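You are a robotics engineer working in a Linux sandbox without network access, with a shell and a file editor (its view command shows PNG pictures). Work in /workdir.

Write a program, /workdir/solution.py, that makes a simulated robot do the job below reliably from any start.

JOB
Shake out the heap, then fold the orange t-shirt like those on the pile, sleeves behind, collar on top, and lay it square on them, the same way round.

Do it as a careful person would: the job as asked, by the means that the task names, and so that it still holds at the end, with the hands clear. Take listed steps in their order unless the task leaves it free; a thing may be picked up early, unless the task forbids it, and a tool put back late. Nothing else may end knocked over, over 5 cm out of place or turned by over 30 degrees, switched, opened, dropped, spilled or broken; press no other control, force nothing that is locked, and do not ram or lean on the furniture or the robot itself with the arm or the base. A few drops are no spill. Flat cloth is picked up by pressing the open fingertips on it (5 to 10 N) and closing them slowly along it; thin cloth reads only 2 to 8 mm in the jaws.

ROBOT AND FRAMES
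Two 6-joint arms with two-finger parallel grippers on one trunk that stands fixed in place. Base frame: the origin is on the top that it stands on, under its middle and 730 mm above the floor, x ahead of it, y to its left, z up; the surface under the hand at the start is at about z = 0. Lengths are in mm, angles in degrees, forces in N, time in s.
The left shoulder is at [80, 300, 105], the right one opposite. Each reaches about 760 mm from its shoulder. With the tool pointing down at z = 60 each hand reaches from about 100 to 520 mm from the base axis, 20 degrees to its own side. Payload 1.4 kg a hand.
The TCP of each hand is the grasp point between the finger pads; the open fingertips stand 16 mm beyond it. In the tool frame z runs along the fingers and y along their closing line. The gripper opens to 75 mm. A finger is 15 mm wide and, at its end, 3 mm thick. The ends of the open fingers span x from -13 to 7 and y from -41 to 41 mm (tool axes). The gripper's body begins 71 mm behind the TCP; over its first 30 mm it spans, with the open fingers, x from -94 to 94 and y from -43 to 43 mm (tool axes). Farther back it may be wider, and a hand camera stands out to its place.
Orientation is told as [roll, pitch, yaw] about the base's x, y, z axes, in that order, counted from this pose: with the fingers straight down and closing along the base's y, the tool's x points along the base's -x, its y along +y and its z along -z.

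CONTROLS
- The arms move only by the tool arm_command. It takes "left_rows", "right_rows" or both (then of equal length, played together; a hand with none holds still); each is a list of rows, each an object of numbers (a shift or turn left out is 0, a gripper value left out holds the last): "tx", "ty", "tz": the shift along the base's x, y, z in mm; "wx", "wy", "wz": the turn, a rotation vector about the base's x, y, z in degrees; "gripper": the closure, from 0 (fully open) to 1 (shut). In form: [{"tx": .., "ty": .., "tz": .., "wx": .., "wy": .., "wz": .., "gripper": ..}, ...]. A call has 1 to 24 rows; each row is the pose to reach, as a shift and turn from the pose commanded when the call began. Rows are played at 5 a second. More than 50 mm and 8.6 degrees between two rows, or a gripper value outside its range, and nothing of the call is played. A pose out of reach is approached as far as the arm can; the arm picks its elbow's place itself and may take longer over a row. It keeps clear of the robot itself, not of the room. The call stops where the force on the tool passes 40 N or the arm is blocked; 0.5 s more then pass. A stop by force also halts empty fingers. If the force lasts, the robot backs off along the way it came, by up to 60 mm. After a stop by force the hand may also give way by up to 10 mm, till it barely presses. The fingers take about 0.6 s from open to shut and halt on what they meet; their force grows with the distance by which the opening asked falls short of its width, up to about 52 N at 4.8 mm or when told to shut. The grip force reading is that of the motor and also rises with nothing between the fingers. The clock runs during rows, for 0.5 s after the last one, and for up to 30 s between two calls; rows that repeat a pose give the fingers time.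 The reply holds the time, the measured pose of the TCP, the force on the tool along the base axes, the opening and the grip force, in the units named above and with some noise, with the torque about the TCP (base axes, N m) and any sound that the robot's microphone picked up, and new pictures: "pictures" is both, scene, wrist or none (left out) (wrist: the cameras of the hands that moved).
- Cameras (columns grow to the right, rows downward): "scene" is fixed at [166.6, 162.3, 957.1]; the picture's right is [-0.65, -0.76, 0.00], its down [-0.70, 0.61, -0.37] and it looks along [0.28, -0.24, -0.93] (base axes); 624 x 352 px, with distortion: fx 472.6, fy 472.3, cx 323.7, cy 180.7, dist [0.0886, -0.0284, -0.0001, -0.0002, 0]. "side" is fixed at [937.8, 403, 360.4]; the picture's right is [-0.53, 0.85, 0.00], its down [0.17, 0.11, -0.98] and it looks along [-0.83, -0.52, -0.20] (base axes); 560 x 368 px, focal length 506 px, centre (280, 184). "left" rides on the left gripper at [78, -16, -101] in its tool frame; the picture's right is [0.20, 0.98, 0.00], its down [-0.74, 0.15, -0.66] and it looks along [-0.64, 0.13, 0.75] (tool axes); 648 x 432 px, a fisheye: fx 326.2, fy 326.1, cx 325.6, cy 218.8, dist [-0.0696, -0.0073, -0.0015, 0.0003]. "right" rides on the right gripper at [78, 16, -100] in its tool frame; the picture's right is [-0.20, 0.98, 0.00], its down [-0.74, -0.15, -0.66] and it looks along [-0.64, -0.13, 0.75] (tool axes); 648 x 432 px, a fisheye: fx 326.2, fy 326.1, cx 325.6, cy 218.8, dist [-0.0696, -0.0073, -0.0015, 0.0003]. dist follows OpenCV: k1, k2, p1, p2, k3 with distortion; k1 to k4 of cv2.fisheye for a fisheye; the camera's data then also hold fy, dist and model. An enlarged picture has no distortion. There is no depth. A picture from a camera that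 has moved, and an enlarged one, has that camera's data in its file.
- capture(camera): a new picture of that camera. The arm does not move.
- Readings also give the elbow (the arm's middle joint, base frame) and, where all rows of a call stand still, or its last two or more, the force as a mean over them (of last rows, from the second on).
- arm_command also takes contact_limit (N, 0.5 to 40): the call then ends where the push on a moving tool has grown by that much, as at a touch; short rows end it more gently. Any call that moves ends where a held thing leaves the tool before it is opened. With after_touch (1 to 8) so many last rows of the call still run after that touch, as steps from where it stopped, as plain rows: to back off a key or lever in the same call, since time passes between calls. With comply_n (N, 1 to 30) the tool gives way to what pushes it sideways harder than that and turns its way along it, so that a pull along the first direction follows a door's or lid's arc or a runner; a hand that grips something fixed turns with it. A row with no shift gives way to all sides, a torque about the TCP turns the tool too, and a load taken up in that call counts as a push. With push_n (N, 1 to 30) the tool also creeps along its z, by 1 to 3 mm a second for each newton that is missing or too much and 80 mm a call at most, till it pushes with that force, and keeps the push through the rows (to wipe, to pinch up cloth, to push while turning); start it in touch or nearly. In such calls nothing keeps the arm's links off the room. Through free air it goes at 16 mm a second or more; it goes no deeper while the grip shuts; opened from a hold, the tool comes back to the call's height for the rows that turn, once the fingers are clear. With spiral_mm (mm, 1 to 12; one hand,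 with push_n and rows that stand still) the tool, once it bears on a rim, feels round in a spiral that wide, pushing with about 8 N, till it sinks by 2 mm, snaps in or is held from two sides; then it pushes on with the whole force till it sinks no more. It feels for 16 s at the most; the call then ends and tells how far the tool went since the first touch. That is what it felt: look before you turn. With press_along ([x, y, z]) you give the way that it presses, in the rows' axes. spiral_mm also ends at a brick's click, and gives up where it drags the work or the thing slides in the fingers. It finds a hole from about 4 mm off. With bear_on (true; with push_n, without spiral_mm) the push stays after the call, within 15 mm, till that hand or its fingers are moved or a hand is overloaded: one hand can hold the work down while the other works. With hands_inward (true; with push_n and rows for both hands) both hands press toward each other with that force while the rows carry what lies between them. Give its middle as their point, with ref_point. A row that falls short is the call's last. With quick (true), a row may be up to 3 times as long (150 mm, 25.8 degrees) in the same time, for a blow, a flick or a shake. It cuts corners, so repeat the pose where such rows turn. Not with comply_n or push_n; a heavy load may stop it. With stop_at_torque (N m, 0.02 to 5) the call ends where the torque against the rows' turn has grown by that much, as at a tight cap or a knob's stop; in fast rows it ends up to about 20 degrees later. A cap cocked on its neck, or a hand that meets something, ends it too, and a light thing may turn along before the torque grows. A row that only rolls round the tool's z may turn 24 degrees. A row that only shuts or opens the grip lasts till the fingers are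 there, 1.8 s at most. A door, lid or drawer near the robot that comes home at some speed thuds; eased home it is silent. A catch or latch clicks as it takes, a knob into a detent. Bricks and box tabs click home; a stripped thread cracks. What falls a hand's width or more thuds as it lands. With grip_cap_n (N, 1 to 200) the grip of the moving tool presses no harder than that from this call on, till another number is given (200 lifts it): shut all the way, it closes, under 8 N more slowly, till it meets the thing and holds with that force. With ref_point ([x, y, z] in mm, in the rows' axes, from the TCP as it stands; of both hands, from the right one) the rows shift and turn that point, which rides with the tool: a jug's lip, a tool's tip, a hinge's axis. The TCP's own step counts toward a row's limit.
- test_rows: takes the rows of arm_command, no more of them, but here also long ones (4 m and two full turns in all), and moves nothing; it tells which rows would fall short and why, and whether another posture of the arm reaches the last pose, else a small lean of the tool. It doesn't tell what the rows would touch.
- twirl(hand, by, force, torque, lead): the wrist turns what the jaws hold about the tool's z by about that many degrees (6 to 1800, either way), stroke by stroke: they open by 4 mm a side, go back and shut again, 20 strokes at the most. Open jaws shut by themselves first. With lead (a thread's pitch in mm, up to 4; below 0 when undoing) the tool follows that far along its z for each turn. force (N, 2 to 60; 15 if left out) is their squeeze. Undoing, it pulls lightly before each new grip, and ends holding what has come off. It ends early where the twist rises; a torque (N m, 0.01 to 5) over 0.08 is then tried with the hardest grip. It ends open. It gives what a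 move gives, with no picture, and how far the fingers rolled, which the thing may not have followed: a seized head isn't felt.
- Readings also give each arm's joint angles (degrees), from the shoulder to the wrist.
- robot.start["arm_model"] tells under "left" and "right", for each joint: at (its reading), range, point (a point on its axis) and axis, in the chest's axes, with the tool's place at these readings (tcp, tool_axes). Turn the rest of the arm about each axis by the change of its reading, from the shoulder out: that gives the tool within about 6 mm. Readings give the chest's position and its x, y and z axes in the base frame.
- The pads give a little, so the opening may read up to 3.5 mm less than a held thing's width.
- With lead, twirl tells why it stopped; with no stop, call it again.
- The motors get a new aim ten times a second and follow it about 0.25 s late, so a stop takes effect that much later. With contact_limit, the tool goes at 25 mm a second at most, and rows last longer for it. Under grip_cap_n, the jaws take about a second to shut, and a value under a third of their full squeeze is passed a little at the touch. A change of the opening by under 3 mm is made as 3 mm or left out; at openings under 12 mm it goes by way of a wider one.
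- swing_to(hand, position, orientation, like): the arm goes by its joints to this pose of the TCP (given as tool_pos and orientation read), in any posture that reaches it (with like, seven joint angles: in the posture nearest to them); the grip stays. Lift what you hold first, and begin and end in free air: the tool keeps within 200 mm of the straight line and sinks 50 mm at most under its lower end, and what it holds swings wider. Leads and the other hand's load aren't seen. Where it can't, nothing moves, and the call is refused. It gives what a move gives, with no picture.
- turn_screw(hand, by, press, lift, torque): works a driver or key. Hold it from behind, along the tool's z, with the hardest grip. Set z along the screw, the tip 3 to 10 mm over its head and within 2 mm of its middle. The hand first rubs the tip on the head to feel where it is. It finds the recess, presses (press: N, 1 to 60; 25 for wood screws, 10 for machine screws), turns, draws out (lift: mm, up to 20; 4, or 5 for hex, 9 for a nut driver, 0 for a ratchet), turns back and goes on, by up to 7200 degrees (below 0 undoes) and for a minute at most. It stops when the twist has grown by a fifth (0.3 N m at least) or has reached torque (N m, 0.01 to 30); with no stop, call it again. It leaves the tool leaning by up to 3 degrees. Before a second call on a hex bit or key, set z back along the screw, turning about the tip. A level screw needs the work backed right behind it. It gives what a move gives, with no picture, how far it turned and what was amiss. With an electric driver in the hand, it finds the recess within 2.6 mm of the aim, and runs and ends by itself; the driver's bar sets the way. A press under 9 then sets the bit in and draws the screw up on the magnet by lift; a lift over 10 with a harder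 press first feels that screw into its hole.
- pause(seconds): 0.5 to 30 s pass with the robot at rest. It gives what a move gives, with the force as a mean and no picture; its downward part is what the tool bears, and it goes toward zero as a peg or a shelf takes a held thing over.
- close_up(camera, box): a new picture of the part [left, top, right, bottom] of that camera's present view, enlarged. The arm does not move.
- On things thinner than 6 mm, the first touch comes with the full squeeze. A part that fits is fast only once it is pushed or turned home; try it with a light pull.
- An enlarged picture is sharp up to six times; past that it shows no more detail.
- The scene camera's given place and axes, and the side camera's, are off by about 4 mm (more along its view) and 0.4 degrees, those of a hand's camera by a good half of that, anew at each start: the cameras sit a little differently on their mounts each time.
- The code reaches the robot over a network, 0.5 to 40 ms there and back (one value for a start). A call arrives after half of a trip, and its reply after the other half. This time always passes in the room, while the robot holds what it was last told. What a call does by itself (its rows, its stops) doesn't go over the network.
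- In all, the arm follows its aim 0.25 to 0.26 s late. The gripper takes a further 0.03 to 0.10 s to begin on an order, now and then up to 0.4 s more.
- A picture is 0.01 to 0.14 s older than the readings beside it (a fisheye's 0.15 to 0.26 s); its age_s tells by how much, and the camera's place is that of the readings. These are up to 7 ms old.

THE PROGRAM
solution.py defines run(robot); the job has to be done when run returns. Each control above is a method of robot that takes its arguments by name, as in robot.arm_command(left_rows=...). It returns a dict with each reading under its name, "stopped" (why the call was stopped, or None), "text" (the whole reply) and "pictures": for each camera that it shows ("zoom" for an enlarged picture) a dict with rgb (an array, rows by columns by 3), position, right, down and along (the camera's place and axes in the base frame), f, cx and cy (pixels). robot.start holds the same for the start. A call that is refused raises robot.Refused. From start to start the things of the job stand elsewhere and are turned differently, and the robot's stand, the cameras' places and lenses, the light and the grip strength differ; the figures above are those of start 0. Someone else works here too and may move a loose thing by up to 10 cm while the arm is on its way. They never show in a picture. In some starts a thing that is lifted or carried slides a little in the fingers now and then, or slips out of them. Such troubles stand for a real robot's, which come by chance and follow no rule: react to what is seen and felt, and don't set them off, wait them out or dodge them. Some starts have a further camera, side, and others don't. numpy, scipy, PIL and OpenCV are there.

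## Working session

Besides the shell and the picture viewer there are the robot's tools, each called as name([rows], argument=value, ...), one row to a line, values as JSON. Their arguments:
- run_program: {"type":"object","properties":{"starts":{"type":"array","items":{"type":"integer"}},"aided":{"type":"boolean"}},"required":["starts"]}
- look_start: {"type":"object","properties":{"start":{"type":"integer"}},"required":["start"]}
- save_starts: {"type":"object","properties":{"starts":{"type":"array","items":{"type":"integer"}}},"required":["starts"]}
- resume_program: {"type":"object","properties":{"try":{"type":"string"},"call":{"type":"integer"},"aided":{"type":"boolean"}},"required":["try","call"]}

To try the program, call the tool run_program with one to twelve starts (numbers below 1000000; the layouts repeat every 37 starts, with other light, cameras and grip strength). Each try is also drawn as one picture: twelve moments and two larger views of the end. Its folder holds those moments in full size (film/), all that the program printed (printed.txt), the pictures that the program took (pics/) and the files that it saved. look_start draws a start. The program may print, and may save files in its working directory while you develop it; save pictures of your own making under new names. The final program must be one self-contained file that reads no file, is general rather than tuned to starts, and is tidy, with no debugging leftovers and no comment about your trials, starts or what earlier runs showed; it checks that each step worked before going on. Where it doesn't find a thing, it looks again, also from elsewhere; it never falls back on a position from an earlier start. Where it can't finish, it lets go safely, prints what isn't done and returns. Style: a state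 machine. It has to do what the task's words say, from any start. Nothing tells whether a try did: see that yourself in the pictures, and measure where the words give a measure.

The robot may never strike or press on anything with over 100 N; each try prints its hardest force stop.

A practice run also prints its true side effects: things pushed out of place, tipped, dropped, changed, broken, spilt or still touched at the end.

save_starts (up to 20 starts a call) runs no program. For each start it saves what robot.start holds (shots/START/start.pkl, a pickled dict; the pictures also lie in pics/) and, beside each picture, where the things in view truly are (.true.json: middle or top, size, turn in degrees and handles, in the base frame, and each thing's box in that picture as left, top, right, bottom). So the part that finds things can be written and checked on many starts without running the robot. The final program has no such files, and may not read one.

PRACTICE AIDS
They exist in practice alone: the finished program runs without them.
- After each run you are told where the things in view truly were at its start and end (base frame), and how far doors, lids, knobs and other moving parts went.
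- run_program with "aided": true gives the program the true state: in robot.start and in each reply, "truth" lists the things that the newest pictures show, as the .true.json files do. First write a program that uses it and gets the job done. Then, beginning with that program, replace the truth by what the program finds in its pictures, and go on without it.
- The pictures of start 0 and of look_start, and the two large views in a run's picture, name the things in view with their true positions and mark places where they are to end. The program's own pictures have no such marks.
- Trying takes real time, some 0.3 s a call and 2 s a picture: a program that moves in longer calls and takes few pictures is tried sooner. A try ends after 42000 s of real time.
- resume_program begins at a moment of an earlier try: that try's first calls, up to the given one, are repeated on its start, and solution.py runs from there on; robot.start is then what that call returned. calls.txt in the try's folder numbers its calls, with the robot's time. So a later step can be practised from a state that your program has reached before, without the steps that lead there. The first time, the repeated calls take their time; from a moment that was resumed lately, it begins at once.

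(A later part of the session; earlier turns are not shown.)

View /workdir/dev/m.png

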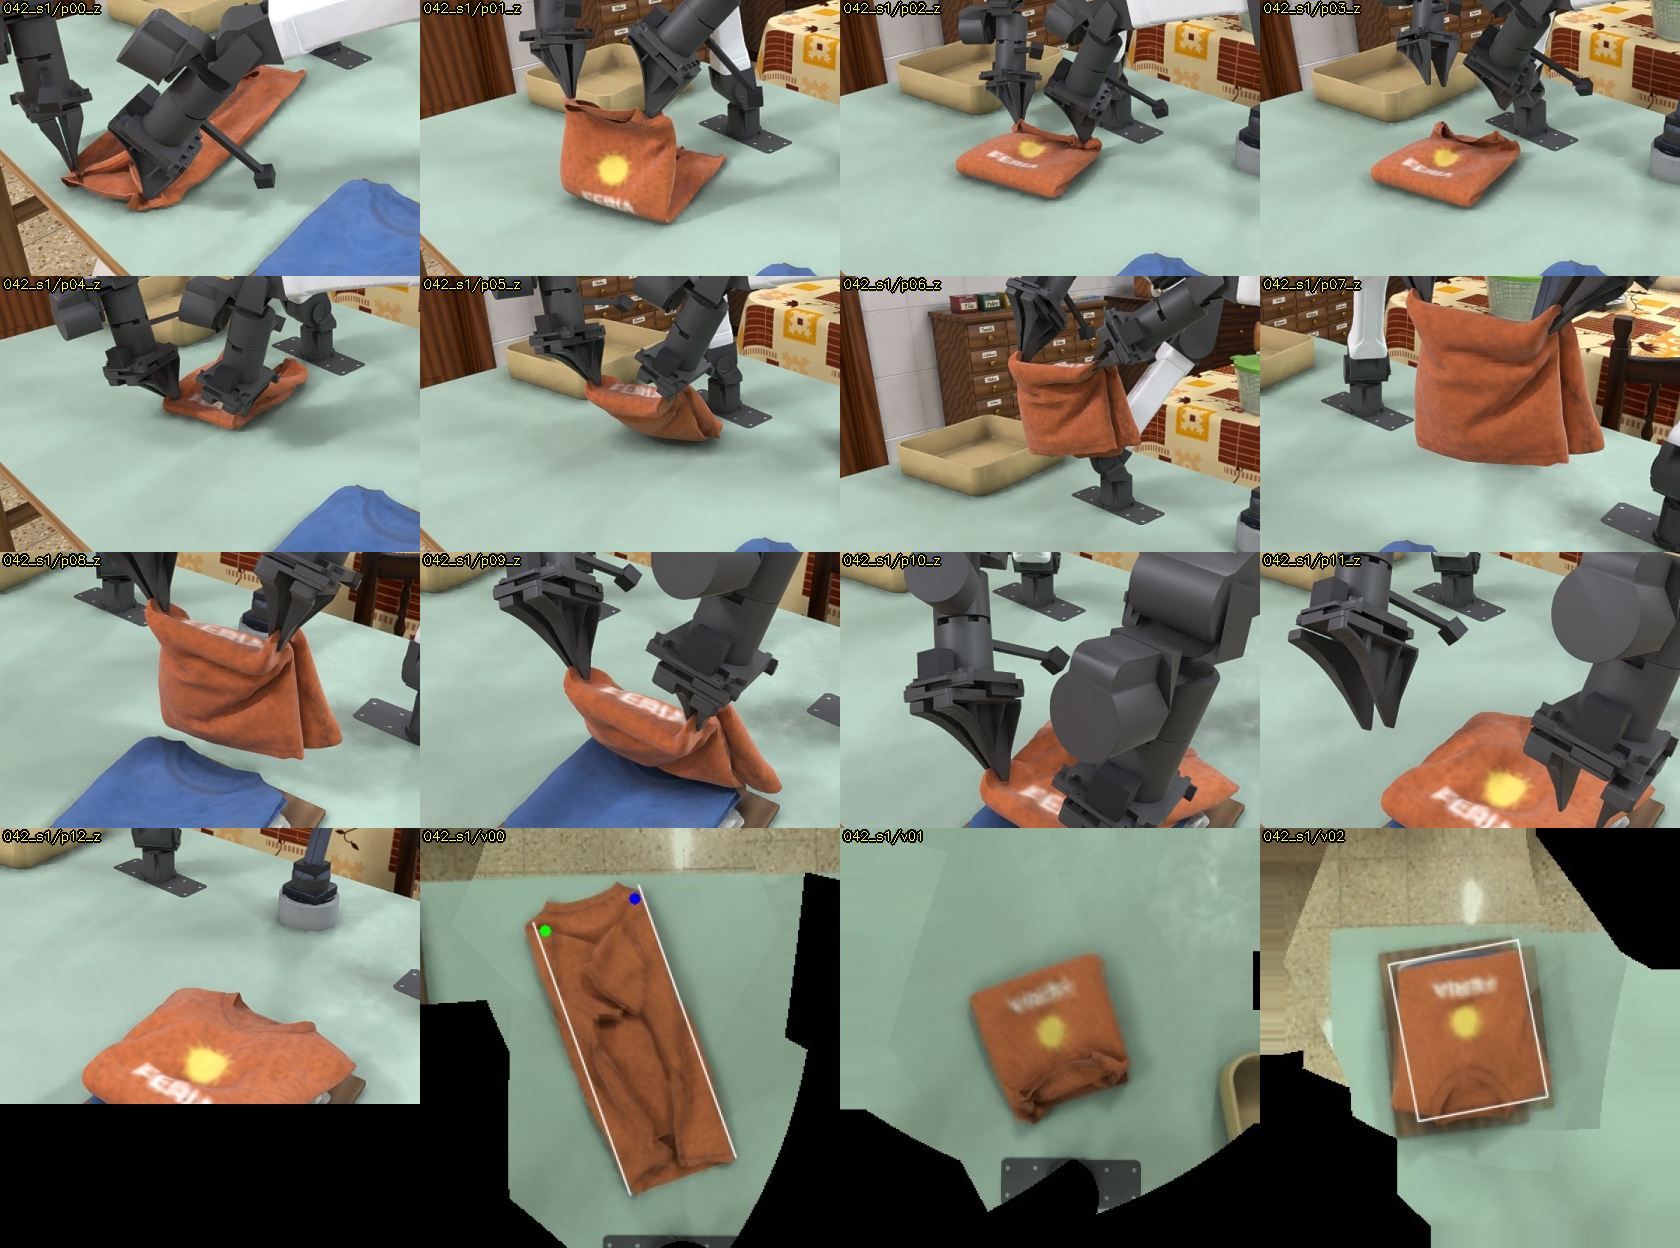

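```bash
cd /workdir && wc -l dev/src/*.py && cat dev/src/a_kin.py dev/src/b_cam.py dev/src/c_rig.py
```

```text
  209 dev/src/a_kin.py
  148 dev/src/b_cam.py
  151 dev/src/c_rig.py
  163 dev/src/d_look.py
  223 dev/src/e_hold.py
  168 dev/src/f_spread.py
  269 dev/src/g_shirt.py
  117 dev/src/h_fold.py
  290 dev/src/j_job.py
 1738 total
"""Shake out a heaped t-shirt, fold it like those on the pile and lay it on them."""
import copy
import itertools
import re
from contextlib import suppress
from dataclasses import dataclass, replace
from enum import Enum

import cv2
import numpy as np
from scipy import ndimage
from scipy.spatial.transform import Rotation

# Lengths are in mm and angles in degrees throughout.

# ---------------------------------------------------------------- geometry

UP = np.array([0.0, 0.0, 1.0])


def norm(v):
    return np.linalg.norm(v, axis=-1)


def unit(v):
    return v / (norm(v)[..., None] + 1e-9)


def heading(deg):
    return np.stack([np.cos(np.radians(deg)), np.sin(np.radians(deg))], -1)


def angle(v):
    return np.degrees(np.arctan2(v[..., 1], v[..., 0]))


def wrap(deg, period=360.0):
    return (deg + period / 2) % period - period / 2


def left_of(v):
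    return np.stack([-v[..., 1], v[..., 0]], -1)


def at_height(xy, z):
    xy = np.asarray(xy, float)[..., :2]
    return np.concatenate([xy, np.broadcast_to(np.asarray(z, float)[..., None], xy[..., :1].shape)], -1)


def turn(axis, deg):
    """Rotation matrices about the x (0), y (1) or z (2) axis."""
    a = np.radians(deg)
    i, j = (axis + 1) % 3, (axis + 2) % 3
    m = np.zeros(np.shape(a) + (3, 3))
    m[..., axis, axis] = 1.0
    m[..., i, i] = m[..., j, j] = np.cos(a)
    m[..., j, i], m[..., i, j] = np.sin(a), -np.sin(a)
    return m


@dataclass
class Frame:
    """A place and a bearing on the table. Its own coordinates count along the bearing and to the left of it."""
    origin: np.ndarray
    bearing: float

    def place(self, local):
        return self.origin + np.asarray(local, float) @ turn(2, self.bearing)[:2, :2].T

    def ahead(self, distance):
        return Frame(self.place([distance, 0.0]), self.bearing)

    def turned(self, deg):
        return Frame(self.origin, self.bearing + deg)

    def local(self, xy):
        return (np.asarray(xy)[..., :2] - self.origin) @ turn(2, self.bearing)[:2, :2]


# ---------------------------------------------------------------- arm model

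HANDS = ("left", "right")
OTHER = {"left": "right", "right": "left"}
FINGERS_DOWN = np.diag([-1.0, 1.0, -1.0])
UPPER_ARM, FOREARM, WRIST, ELBOW_SET = 264.0, 252.3, 74.0, 13.77
TOOL = np.array([44.0, 0.0, 166.3])
JOINT_LOW = np.array([-144.0, -60.0, 30.0, -84.0, 12.0, -114.0])
JOINT_HIGH = np.array([168.0, 108.0, 148.0, 85.0, 168.0, 114.0])
STIFFNESS = np.array([80.0, 80.0, 80.0, 35.0, 18.0, 18.0]) * 1000.0  # N mm for each radian
MID_RANGE = np.array([0.0, 25.0, 75.0, 80.0, 90.0, 0.0])
# The arm as balls (x, y, z, radius) on its foot, upper arm, forearm, wrist and gripper.
LINK_BALLS = [np.array(balls, float) for balls in (
    [[0, 74, -66, 36], [0, -74, -66, 36], [0, 0, -32, 52]],
    [[-12, 0, 0, 55], [-4, 0, 42, 46], [0, 0, 100, 38], [0, 0, 155, 40], [0, 0, 210, 40], [0, 0, 264, 48]],
    [[-58, 0, 0, 46], [-46, -37, 29, 54], [-55, 0, 60, 46], [-35, 0, 125, 40], [-15, 0, 195, 46], [0, 0, 252, 49]],
    [[-5, 0, 74, 40], [-74, 0, 76, 34], [-78, 0, 45, 27]],
    [[-44, 0, -125, 36], [-44, 0, -75, 32], [-85, 41, -55, 14], [-85, -41, -55, 14], [0, 44, -53, 12],
     [0, -44, -53, 12], [42, -12, -119, 14], [87, -20, -107, 18], [-4, 24, 4, 14], [-4, -24, 4, 14]])]
BALL_RADII = np.vstack(LINK_BALLS)[:, 3]
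UP_TO_ELBOW, FROM_ELBOW, LONG_LINKS, FROM_WRIST = slice(8), slice(8, None), slice(2, 15), slice(15, None)
WRIST_AND_PALM = slice(14, -2)
MAST_BALLS = at_height(np.full((14, 2), [-12.0, 0.0]), np.arange(20.0, 580.0, 40.0))
MAST_RADII = np.where(MAST_BALLS[:, 2] < 130, 52.0, 32.0)


def link_pitches(q):
    return np.radians(np.cumsum(q[..., 1:4], -1) - [0.0, ELBOW_SET, 0.0])


class Arm:
    """Kinematics of one arm. Joint values are always motor readings; poses are where the tool really is."""

    def __init__(self, hand, errors=None):
        self.side = 1.0 if hand == "left" else -1.0
        self.foot = self.base = np.array([60.0, 300.0 * self.side, 105.0])
        self.offsets, self.sags = np.zeros(6), False
        if errors is not None:
            # The joints' offsets turn the tool everywhere, but hardly shift it in the middle of its range.
            self.errors, middle = errors, self.pose(MID_RANGE)[0]
            self.offsets, shift, self.camera_shift, self.camera_turn = np.split(errors, [6, 9, 12])
            self.base, self.sags = self.foot + shift + middle - self.pose(MID_RANGE)[0], True

    def deviation(self, q):
        """What the joints stand off their readings: fixed offsets and the sag under the links' weight."""
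        d = np.zeros(q.shape) + self.offsets
        if self.sags:
            d[..., 1:4] += np.sin(link_pitches(q)) @ [[0.65, 0.0, 0.0], [0.39, 0.35, 0.0], [0.12, 0.11, 0.3]]
        return d

    def chain(self, q):
        """The place and the axes of the upper arm, the forearm, the wrist and the tool."""
        q = np.asarray(q, float)
        j1, j2, j3, j4, j5, j6 = np.moveaxis(q + self.deviation(q), -1, 0)
        yaw = turn(2, -self.side * j1)
        upper, fore, hand = (yaw @ turn(1, a) for a in (j2, j2 + j3 - ELBOW_SET, j2 + j3 + j4))
        shoulder = self.base + 20.0 * yaw[..., 0]
        elbow = shoulder + UPPER_ARM * upper[..., 2]
        wrist = elbow + FOREARM * fore[..., 2]
        axes = hand @ turn(0, -self.side * (j5 - 90.0)) @ turn(2, -self.side * j6)
        return (shoulder, upper), (elbow, fore), (wrist, hand), (wrist + WRIST * hand[..., 2] + axes @ TOOL, axes)

    def pose(self, q):
        return self.chain(q)[-1]

    def balls(self, q):
        links = (self.foot + np.zeros(np.shape(q)[:-1] + (3,)), np.eye(3)), *self.chain(q)
        return np.concatenate([place[..., None, :] + balls[:, :3] * [1.0, self.side, 1.0] @ np.swapaxes(axes, -1, -2)
                               for (place, axes), balls in zip(links, LINK_BALLS)], -2)

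    def joints(self, p, axes):
        """Readings that put the tool at this pose; NaN where it is out of reach."""
        d = p - axes @ TOOL - self.base
        out = at_height(heading(angle(d)), 0.0)
        x, z = axes[..., 0], axes[..., 2]
        pitch = np.arctan2((z * out).sum(-1), z[..., 2]) % (2 * np.pi)
        r = norm(d[..., :2]) - 20.0 - WRIST * np.sin(pitch)
        h = d[..., 2] - WRIST * np.cos(pitch)
        bend = np.arccos(np.clip((r * r + h * h - UPPER_ARM ** 2 - FOREARM ** 2) / (2 * UPPER_ARM * FOREARM), -1, 1))
        j2 = np.arctan2(r, h) - np.arctan2(FOREARM * np.sin(bend), UPPER_ARM + FOREARM * np.cos(bend))
        j3 = bend + np.radians(ELBOW_SET)
        j5 = np.pi / 2 + self.side * np.arcsin(np.clip(np.cross(out, z)[..., 2], -1, 1))
        unrolled = out * np.cos(pitch)[..., None] - UP * np.sin(pitch)[..., None]
        j6 = -self.side * np.arctan2((np.cross(unrolled, x) * z).sum(-1), (unrolled * x).sum(-1))
        real = np.degrees(np.stack([-self.side * np.radians(angle(d)), j2, j3, pitch - j2 - j3, j5, j6], -1))
        q = real - self.deviation(real - self.offsets)
        return np.where(((q > JOINT_LOW) & (q < JOINT_HIGH)).all(-1, keepdims=True), q, np.nan)

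    def pressing(self, q, newtons):
        """The aim with which the soft joints, held up at q, press the tool down with this force."""
        levers = (self.pose(q + np.degrees(1e-3) * np.eye(6))[0] - self.pose(q)[0])[:, 2] / 1e-3
        return q - np.degrees(newtons * levers / STIFFNESS)

    def bearing(self, p):
        return angle(np.asarray(p)[..., :2] - self.base[:2])


def outreach(q):
    """How far the wrist lies out from the first joint's axis. Close to that axis the arm can't be steered."""
    return 20.0 + np.sin(link_pitches(q)) @ [UPPER_ARM, FOREARM, WRIST]


def own_gap(balls):
    """Least distance of a hand from its own foot and upper arm, and of the arm from the robot's mast."""
    own = ball_gap(balls[..., FROM_WRIST, :], BALL_RADII[FROM_WRIST], balls[..., UP_TO_ELBOW, :], BALL_RADII[UP_TO_ELBOW])
    mast = norm(balls[..., :2] - [-6.0, 0.0]) - BALL_RADII - np.where(balls[..., 2] < 100, 52.0, 30.0)
    return np.minimum(own, mast.min(-1))


def ball_gap(a, a_radii, b, b_radii):
    squares = (a * a).sum(-1)[..., None] + (b * b).sum(-1)[..., None, :] - 2.0 * a @ np.swapaxes(b, -1, -2)
    return (np.sqrt(np.abs(squares)) - (a_radii[:, None] + b_radii)).min((-1, -2))


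def arms_gap(a, b):
    return ball_gap(a, BALL_RADII, b, BALL_RADII)


NOMINAL = {hand: Arm(hand) for hand in HANDS}


def read_pose(reply, hand):
    axes = Rotation.from_euler("xyz", reply[hand + "_orientation"], degrees=True).as_matrix() @ FINGERS_DOWN
    return np.array(reply[hand + "_tool_pos"], float), axes


def read_joints(reply, hand):
    return np.delete(np.array(reply[hand + "_joint angles"], float), 2)


# ---------------------------------------------------------------- hand cameras

class Camera:
    """The fisheye on one hand: its lens, its seat on the tool and the part of the picture that the hand leaves free."""

    def __init__(self, reply, hand):
        picture = reply["pictures"][hand]
        p, axes = read_pose(reply, hand)
        self.seat = axes.T @ (np.asarray(picture["position"]) - p)
        self.axes = Rotation.from_matrix(axes.T @ np.stack([picture[k] for k in ("right", "down", "along")], 1))
        self.focal = np.array([picture["f"], picture["fy"]])
        self.centre = np.array([picture["cx"], picture["cy"]]) - 0.5
        self.lens = np.r_[np.asarray(picture["dist"])[::-1], 1.0]

    def place(self, arm, q):
        p, axes = arm.pose(q)
        seated = Rotation.from_rotvec(arm.camera_turn, degrees=True) * self.axes
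        return p + axes @ (self.seat + arm.camera_shift), axes @ seated.as_matrix()

    def pixels(self, local):
        across = np.hypot(local[..., 0], local[..., 1]) + 1e-6
        theta = np.minimum(np.arctan2(across, local[..., 2]), 1.4)
        scale = theta * np.polyval(self.lens.astype(local.dtype), theta * theta) / across
        return local[..., :2] * scale[..., None] * self.focal.astype(local.dtype) + self.centre.astype(local.dtype)

    def rays(self, pixels):
        flat = (pixels - self.centre) / self.focal
        theta = bent = norm(flat)
        for _ in range(8):
            theta = bent / np.polyval(self.lens, theta * theta)
        return at_height(unit(flat) * np.sin(theta)[..., None], np.cos(theta))

    def margin(self, pixels):
        """How many pixels inside the picture and clear of the shut fingers these lie."""
        u, v = np.abs(pixels[..., 0] - self.centre[0]), pixels[..., 1]
        return np.minimum.reduce([v - 2, 318 - np.hypot(u, v - self.centre[1]), 0.62 * (150 + 1.25 * u - v), 320 - v])


@dataclass
class View:
    """One picture of a hand camera and the joints of both arms when it was taken."""
    hand: str
    rgb: np.ndarray
    joints: dict


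def hidden(origin, points, balls, radii):
    """Whether one of the balls is in the way from origin (..., 3) to each of the points (n, 3)."""
    sights, centres = unit(points - origin[..., None, :]), balls - origin[..., None, :]
    grazing = np.sqrt(np.maximum(norm(centres) ** 2 - radii ** 2, 0.0))
    return (sights @ np.swapaxes(centres, -1, -2) > grazing[..., None, :]).any(-1)


def sighting(rig, hand, joints, points):
    """For a hand's camera: its place, the pixels of these points, and how many pixels clear each one is."""
    camera, arm = rig.cameras[hand], rig.arms[hand]
    origin, axes = camera.place(arm, joints[hand])
    pixels = camera.pixels(((points - origin[..., None, :]) @ axes).astype(np.float32))
    others = np.vstack([rig.arms[OTHER[hand]].balls(joints[OTHER[hand]])[2:], MAST_BALLS])
    blocked = hidden(origin, points, arm.balls(joints[hand])[..., LONG_LINKS, :], BALL_RADII[LONG_LINKS] + 4)
    blocked |= hidden(origin, points, others, np.r_[np.maximum(BALL_RADII[2:] + 4, 28), MAST_RADII])
    return origin, pixels, np.where(blocked, -1.0, camera.margin(pixels))


class Grid:
    """A patch of a level plane as a picture whose columns run along x and whose rows run along y."""

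    def __init__(self, points, border, step):
        points = np.reshape(points, (-1, 2))
        self.low, self.step = points.min(0) - border, step
        ticks = [np.arange(low, high + step / 2, step) for low, high in zip(self.low, points.max(0) + border)]
        self.points = np.stack(np.meshgrid(*ticks), -1)
        self.shape, self.spots = self.points.shape[:2], self.points.reshape(-1, 2)

    def cells(self, xy):
        return (np.asarray(xy)[..., :2] - self.low) / self.step

    def sample(self, image, xy):
        cells = np.clip(np.rint(np.nan_to_num(self.cells(xy))), 0, np.array(self.shape[::-1]) - 1).astype(int)
        return image[cells[..., 1], cells[..., 0]]

    def fill(self, polygon):
        corners = np.rint(8 * self.cells(polygon)).astype(np.int32)
        return cv2.fillPoly(np.zeros(self.shape, np.uint8), [corners], 1, shift=3) > 0

    def outline(self, mask):
        """The border of the largest blob, or None."""
        borders = cv2.findContours(mask.astype(np.uint8), cv2.RETR_EXTERNAL, cv2.CHAIN_APPROX_NONE)[0]
        return max(borders, key=cv2.contourArea)[:, 0] * self.step + self.low if borders else None

    def picture(self, rig, view, z):
        """A view laid on this patch at height z, and its pixels to the mm (zero where it shows nothing)."""
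        points = at_height(self.spots, z)
        origin, pixels, margin = sighting(rig, view.hand, view.joints, points)
        detail = rig.cameras[view.hand].focal[0] * (origin[2] - z) / norm(points - origin) ** 2
        rgb = cv2.remap(view.rgb, pixels.reshape(*self.shape, 2), None, cv2.INTER_LINEAR)
        return rgb.astype(np.float32), np.where(margin > 0, detail, 0.0).reshape(self.shape)


# ---------------------------------------------------------------- self-calibration

# Expected size of: six joint offsets, the shift of the arm's foot, the camera's shift and its turn.
ERROR_SIZES = np.array([0.5, 0.4, 0.5, 2.5, 2.0, 3.0, 1.2, 1.2, 1.2, 1.6, 1.6, 1.6, 0.25, 0.25, 0.25])
# The marks are the ends of the dark plates on which the arms stand, each with the way it points along y.
MARKS = [(np.array([60.0, foot + 75.0 * way]), way) for foot in (300.0, -300.0) for way in (1, -1)]
PLATE_Z = 2.0


def find_marks(rig, view, reach):
    """The marks that show within reach of where they are expected, each with the pixel that shows it."""
    for mark, way in MARKS:
        grid, core = Grid(mark, 48.0 + reach, 1.0), Grid(mark, np.array([48.0, 40.0]), 1.0)
        if sighting(rig, view.hand, view.joints, at_height([mark], PLATE_Z))[2][0] < 5:
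            continue
        across, along = np.moveaxis(core.points - mark, -1, 0)
        pattern = cv2.GaussianBlur(((np.abs(across) > 36) | (way * along > 25)).astype(np.float32), (0, 0), 1.5)
        rgb, detail = grid.picture(rig, view, PLATE_Z)
        used = (way * along > -15).astype(np.float32)
        scores = np.nan_to_num(cv2.matchTemplate(rgb[..., 1], pattern, cv2.TM_CCOEFF_NORMED, mask=used), posinf=0.0)
        _, score, _, corner = cv2.minMaxLoc(scores)
        seen = grid.low + corner + mark - core.low
        if score > 0.8 and grid.sample(detail, seen) > 0.15:
            yield at_height(mark, PLATE_Z), sighting(rig, view.hand, view.joints, at_height([seen], PLATE_Z))[1][0]


def calibrate(rig, hand, views):
    """Fit an arm's errors to where its camera sees the marks; gives the number of sightings that agree."""
    camera, x, agreeing = rig.cameras[hand], np.zeros(len(ERROR_SIZES)), 0
    for reach, tolerances in ((60.0, (30, 15, 8, 5, 3, 3)), (20.0, (3, 2, 2)), (12.0, (2, 2))):
        found = [(v.joints[hand], *pair) for v in views if v.hand == hand for pair in find_marks(rig, v, reach)]
        if not found:
            return 0
        joints, marks, pixels = map(np.array, zip(*found))

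        def misses(scaled):
            origins, axes = camera.place(Arm(hand, scaled * ERROR_SIZES), joints)
            return (camera.pixels(np.einsum("ni,nij->nj", marks - origins, axes)) - pixels).ravel()

        for tolerance in tolerances:
            miss = misses(x)
            slopes = np.stack([(misses(x + 1e-3 * step) - miss) / 1e-3 for step in np.eye(len(x))], 1)
            weighted = slopes.T * np.repeat(1.5 / (1.0 + (norm(miss.reshape(-1, 2)) / tolerance) ** 2), 2)
            x -= np.linalg.solve(weighted @ slopes + np.eye(len(x)), weighted @ miss + x)
        rig.arms[hand] = Arm(hand, x * ERROR_SIZES)
        agreeing = int((norm(misses(x).reshape(-1, 2)) < 2.5).sum())
    return agreeing


# ---------------------------------------------------------------- motion

class Setback(Exception):
    """A step did not go as planned, so that the things have to be looked at anew."""


PARK = np.array([-60.0, -20.0, 75.0, 80.0, 90.0, 0.0])
DRAWN_IN = np.array([-60.0, -35.0, 83.0, 78.0, 90.0, 0.0])
JAWS, HELD_WIDTH = 75.0, 0.9
ROW_NAMES = ("tx", "ty", "tz", "wx", "wy", "wz", "gripper")
# Paces, as the longest step between two rows.
CREEP, GENTLE, CARRYING, STEADY, BRISK, FLICK = 14.0, 26.0, 33.0, 46.0, 90.0, 140.0


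def between(keys, stations):
    """Values at fractional row numbers of a table."""
    keys = np.asarray(keys, float)
    flat = keys.reshape(len(keys), -1)
    columns = [np.interp(stations, np.arange(len(keys)), column) for column in flat.T]
    return np.stack(columns, -1).reshape(np.shape(stations) + keys.shape[1:])


def dense(keys, count):
    """A table with `count` rows on each of its legs."""
    return between(keys, np.arange(count * (len(keys) - 1) + 1) / count)


class Rig:
    """Both arms. Moves are queued as rows of postures and jaw openings, and played by flush."""

    def __init__(self, robot):
        self.robot, self.reply = robot, robot.start
        self.cameras = {hand: Camera(robot.start, hand) for hand in HANDS}
        self.arms = {hand: Arm(hand, np.zeros(len(ERROR_SIZES))) for hand in HANDS}
        self.random = np.random.default_rng(0)
        self.opening = dict.fromkeys(HANDS, JAWS)
        self.queue, self.aim, self.commanded = [], {}, {}
        self.adrift = False     # whether a move has ended early, which leaves the commanded pose in doubt
        self.take_stock()

    def take_stock(self):
        self.queue = []
        self.aim = self.joints()
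        self.commanded = {hand: read_pose(self.reply, hand) for hand in HANDS}

    def joints(self):
        return {hand: read_joints(self.reply, hand) for hand in HANDS}

    def lag(self, hand):
        """How far the tool is held back from its aim."""
        return np.subtract(*self.arms[hand].pose([self.aim[hand], read_joints(self.reply, hand)])[0])

    def width(self, hand):
        return self.reply[hand + "_width"]

    def stay(self, rows=1, openings=None):
        self.opening = {**self.opening, **(openings or {})}
        self.queue += [(self.aim, self.opening)] * rows

    def lead(self, paths, pace, openings=None):
        """Queue rows that take each of these hands through its postures, all in step."""
        keys = {hand: np.vstack([self.aim[hand], path]) for hand, path in paths.items()}
        legs = max(map(len, keys.values())) - 1
        stations = np.linspace(0, legs, 24 * legs + 1)
        effort = np.full(24 * legs, 1e-6)
        for hand, postures in keys.items():
            q = between(postures, stations)
            p, axes = NOMINAL[hand].pose(q)
            turns = Rotation.from_matrix(axes[1:] @ axes[:-1].transpose(0, 2, 1)).magnitude()
            effort = np.maximum.reduce([effort, norm(np.diff(p, axis=0)), 6.0 * np.degrees(turns),
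                                        4.5 * np.abs(np.diff(q, axis=0)).max(1)])
        spent = np.r_[0.0, np.cumsum(effort)]
        for station in np.interp(np.linspace(0, spent[-1], int(np.ceil(spent[-1] / pace)) + 1)[1:], spent, stations):
            self.aim = {**self.aim, **{hand: between(postures, station) for hand, postures in keys.items()}}
            self.stay(1, openings)

    def rows(self, hand, steps):
        """These steps as a table of shifts, turns and closures from the pose commanded last."""
        origin, origin_axes = self.commanded[hand]
        p, axes = NOMINAL[hand].pose([aim[hand] for aim, _ in steps])
        turns = Rotation.from_matrix(axes @ origin_axes.T).as_rotvec(degrees=True)
        return np.c_[p - origin, turns, [1.0 - opening[hand] / JAWS for _, opening in steps]]

    def flush(self):
        while self.queue:
            tables = {hand: self.rows(hand, self.queue[:24]) for hand in HANDS}
            # A call stays short of a half turn, where the rotation vector jumps.
            count = min(np.cumprod(norm(table[:, 3:6]) < 160.0).sum() for table in tables.values())
            rows = {h + "_rows": [dict(zip(ROW_NAMES, row)) for row in tables[h][:count].tolist()] for h in HANDS}
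            try:
                self.reply = self.robot.arm_command(**rows, quick=True)
            except self.robot.Refused as refusal:
                self.queue, self.aim = [], self.joints()
                raise Setback(f"a move was refused: {refusal}") from refusal
            stop = self.reply["stopped"] or ""
            slip = re.search(r"row (\d+) \((left|right) hand\): the held thing left", stop)
            if slip and self.width(slip[2]) >= HELD_WIDTH:
                # Cloth that buckles between the jaws ends a call as if it had slipped out.
                self.commanded = {hand: read_pose(self.reply, hand) for hand in HANDS}
                self.queue = self.queue[max(int(slip[1]) - 1, 1):]
            elif stop or "out of reach" in self.reply["text"]:
                self.reply, self.adrift = self.robot.pause(seconds=0.5), True
                self.take_stock()
                raise Setback(f"a move ended early: {stop or 'out of reach'}")
            else:
                self.commanded = {hand: NOMINAL[hand].pose(self.queue[count - 1][0][hand]) for hand in HANDS}
                self.queue = self.queue[count:]

    def gaps(self, pairs):
        """For pairs of postures: each arm's height, gap to the robot and outreach, and the gap between the arms."""
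        balls = [self.arms[hand].balls(pairs[:, i]) for i, hand in enumerate(HANDS)]
        heights = [(b[:, FROM_ELBOW, 2] - BALL_RADII[FROM_ELBOW]).min(-1) for b in balls]
        return np.stack(heights + [own_gap(b) for b in balls] + [*outreach(pairs).T, arms_gap(*balls)], -1)

    def travel(self, goals, openings=None):
        """Queue a way through free air to these postures."""
        ends = np.array([[self.aim[hand] for hand in HANDS], [goals.get(hand, self.aim[hand]) for hand in HANDS]])
        needed = np.minimum([100.0, 100.0, 15.0, 15.0, 50.0, 50.0, 30.0], self.gaps(ends).min(0) - 3.0)
        # Detours lead through blends of the two ends and the drawn-in posture, with the first joint blended apart.
        blends = self.random.dirichlet([0.3] * 3, (1500, 2, 2, 2))[..., [0, 1, 1, 1, 1, 1], :]
        detours = (blends * np.stack([*ends, [DRAWN_IN] * 2], -1)).sum(-1)
        ways = [ends] + [np.array([ends[0], *detour[:1 + i % 2], ends[1]]) for i, detour in enumerate(detours)]
        for way in sorted(ways, key=lambda w: np.abs(np.diff(w, axis=0)).max((1, 2)).sum() + 10 * len(w)):
            if (self.gaps(between(way, np.linspace(0, len(way) - 1, 20 * len(way)))) > needed).all():
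                for pair in way[1:]:
                    self.lead(dict(zip(HANDS, pair)), BRISK, openings)
                return
        raise Setback("the arms find no free way")

    def park(self):
        """Park both arms. A swing to the very pose that they are in makes the commanded pose certain again."""
        self.travel(dict.fromkeys(HANDS, PARK))
        self.flush()
        for hand in HANDS * self.adrift:
            p, axes = NOMINAL[hand].pose(PARK)
            orientation = Rotation.from_matrix(axes @ FINGERS_DOWN).as_euler("xyz", degrees=True)
            try:
                self.reply = self.robot.swing_to(hand=hand, position=p.tolist(), orientation=orientation.tolist())
            except self.robot.Refused as refusal:
                raise Setback(f"a swing was refused: {refusal}") from refusal
            self.commanded[hand] = p, axes
        self.adrift = False

    def photograph(self, hand, q):
        """A view from this posture, with the other arm parked."""
        self.travel({hand: q, OTHER[hand]: PARK}, dict.fromkeys(HANDS, 0.0))
        self.stay(2)
        self.flush()
        return View(hand, self.robot.capture(camera=hand)["pictures"][hand]["rgb"], self.joints())
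```

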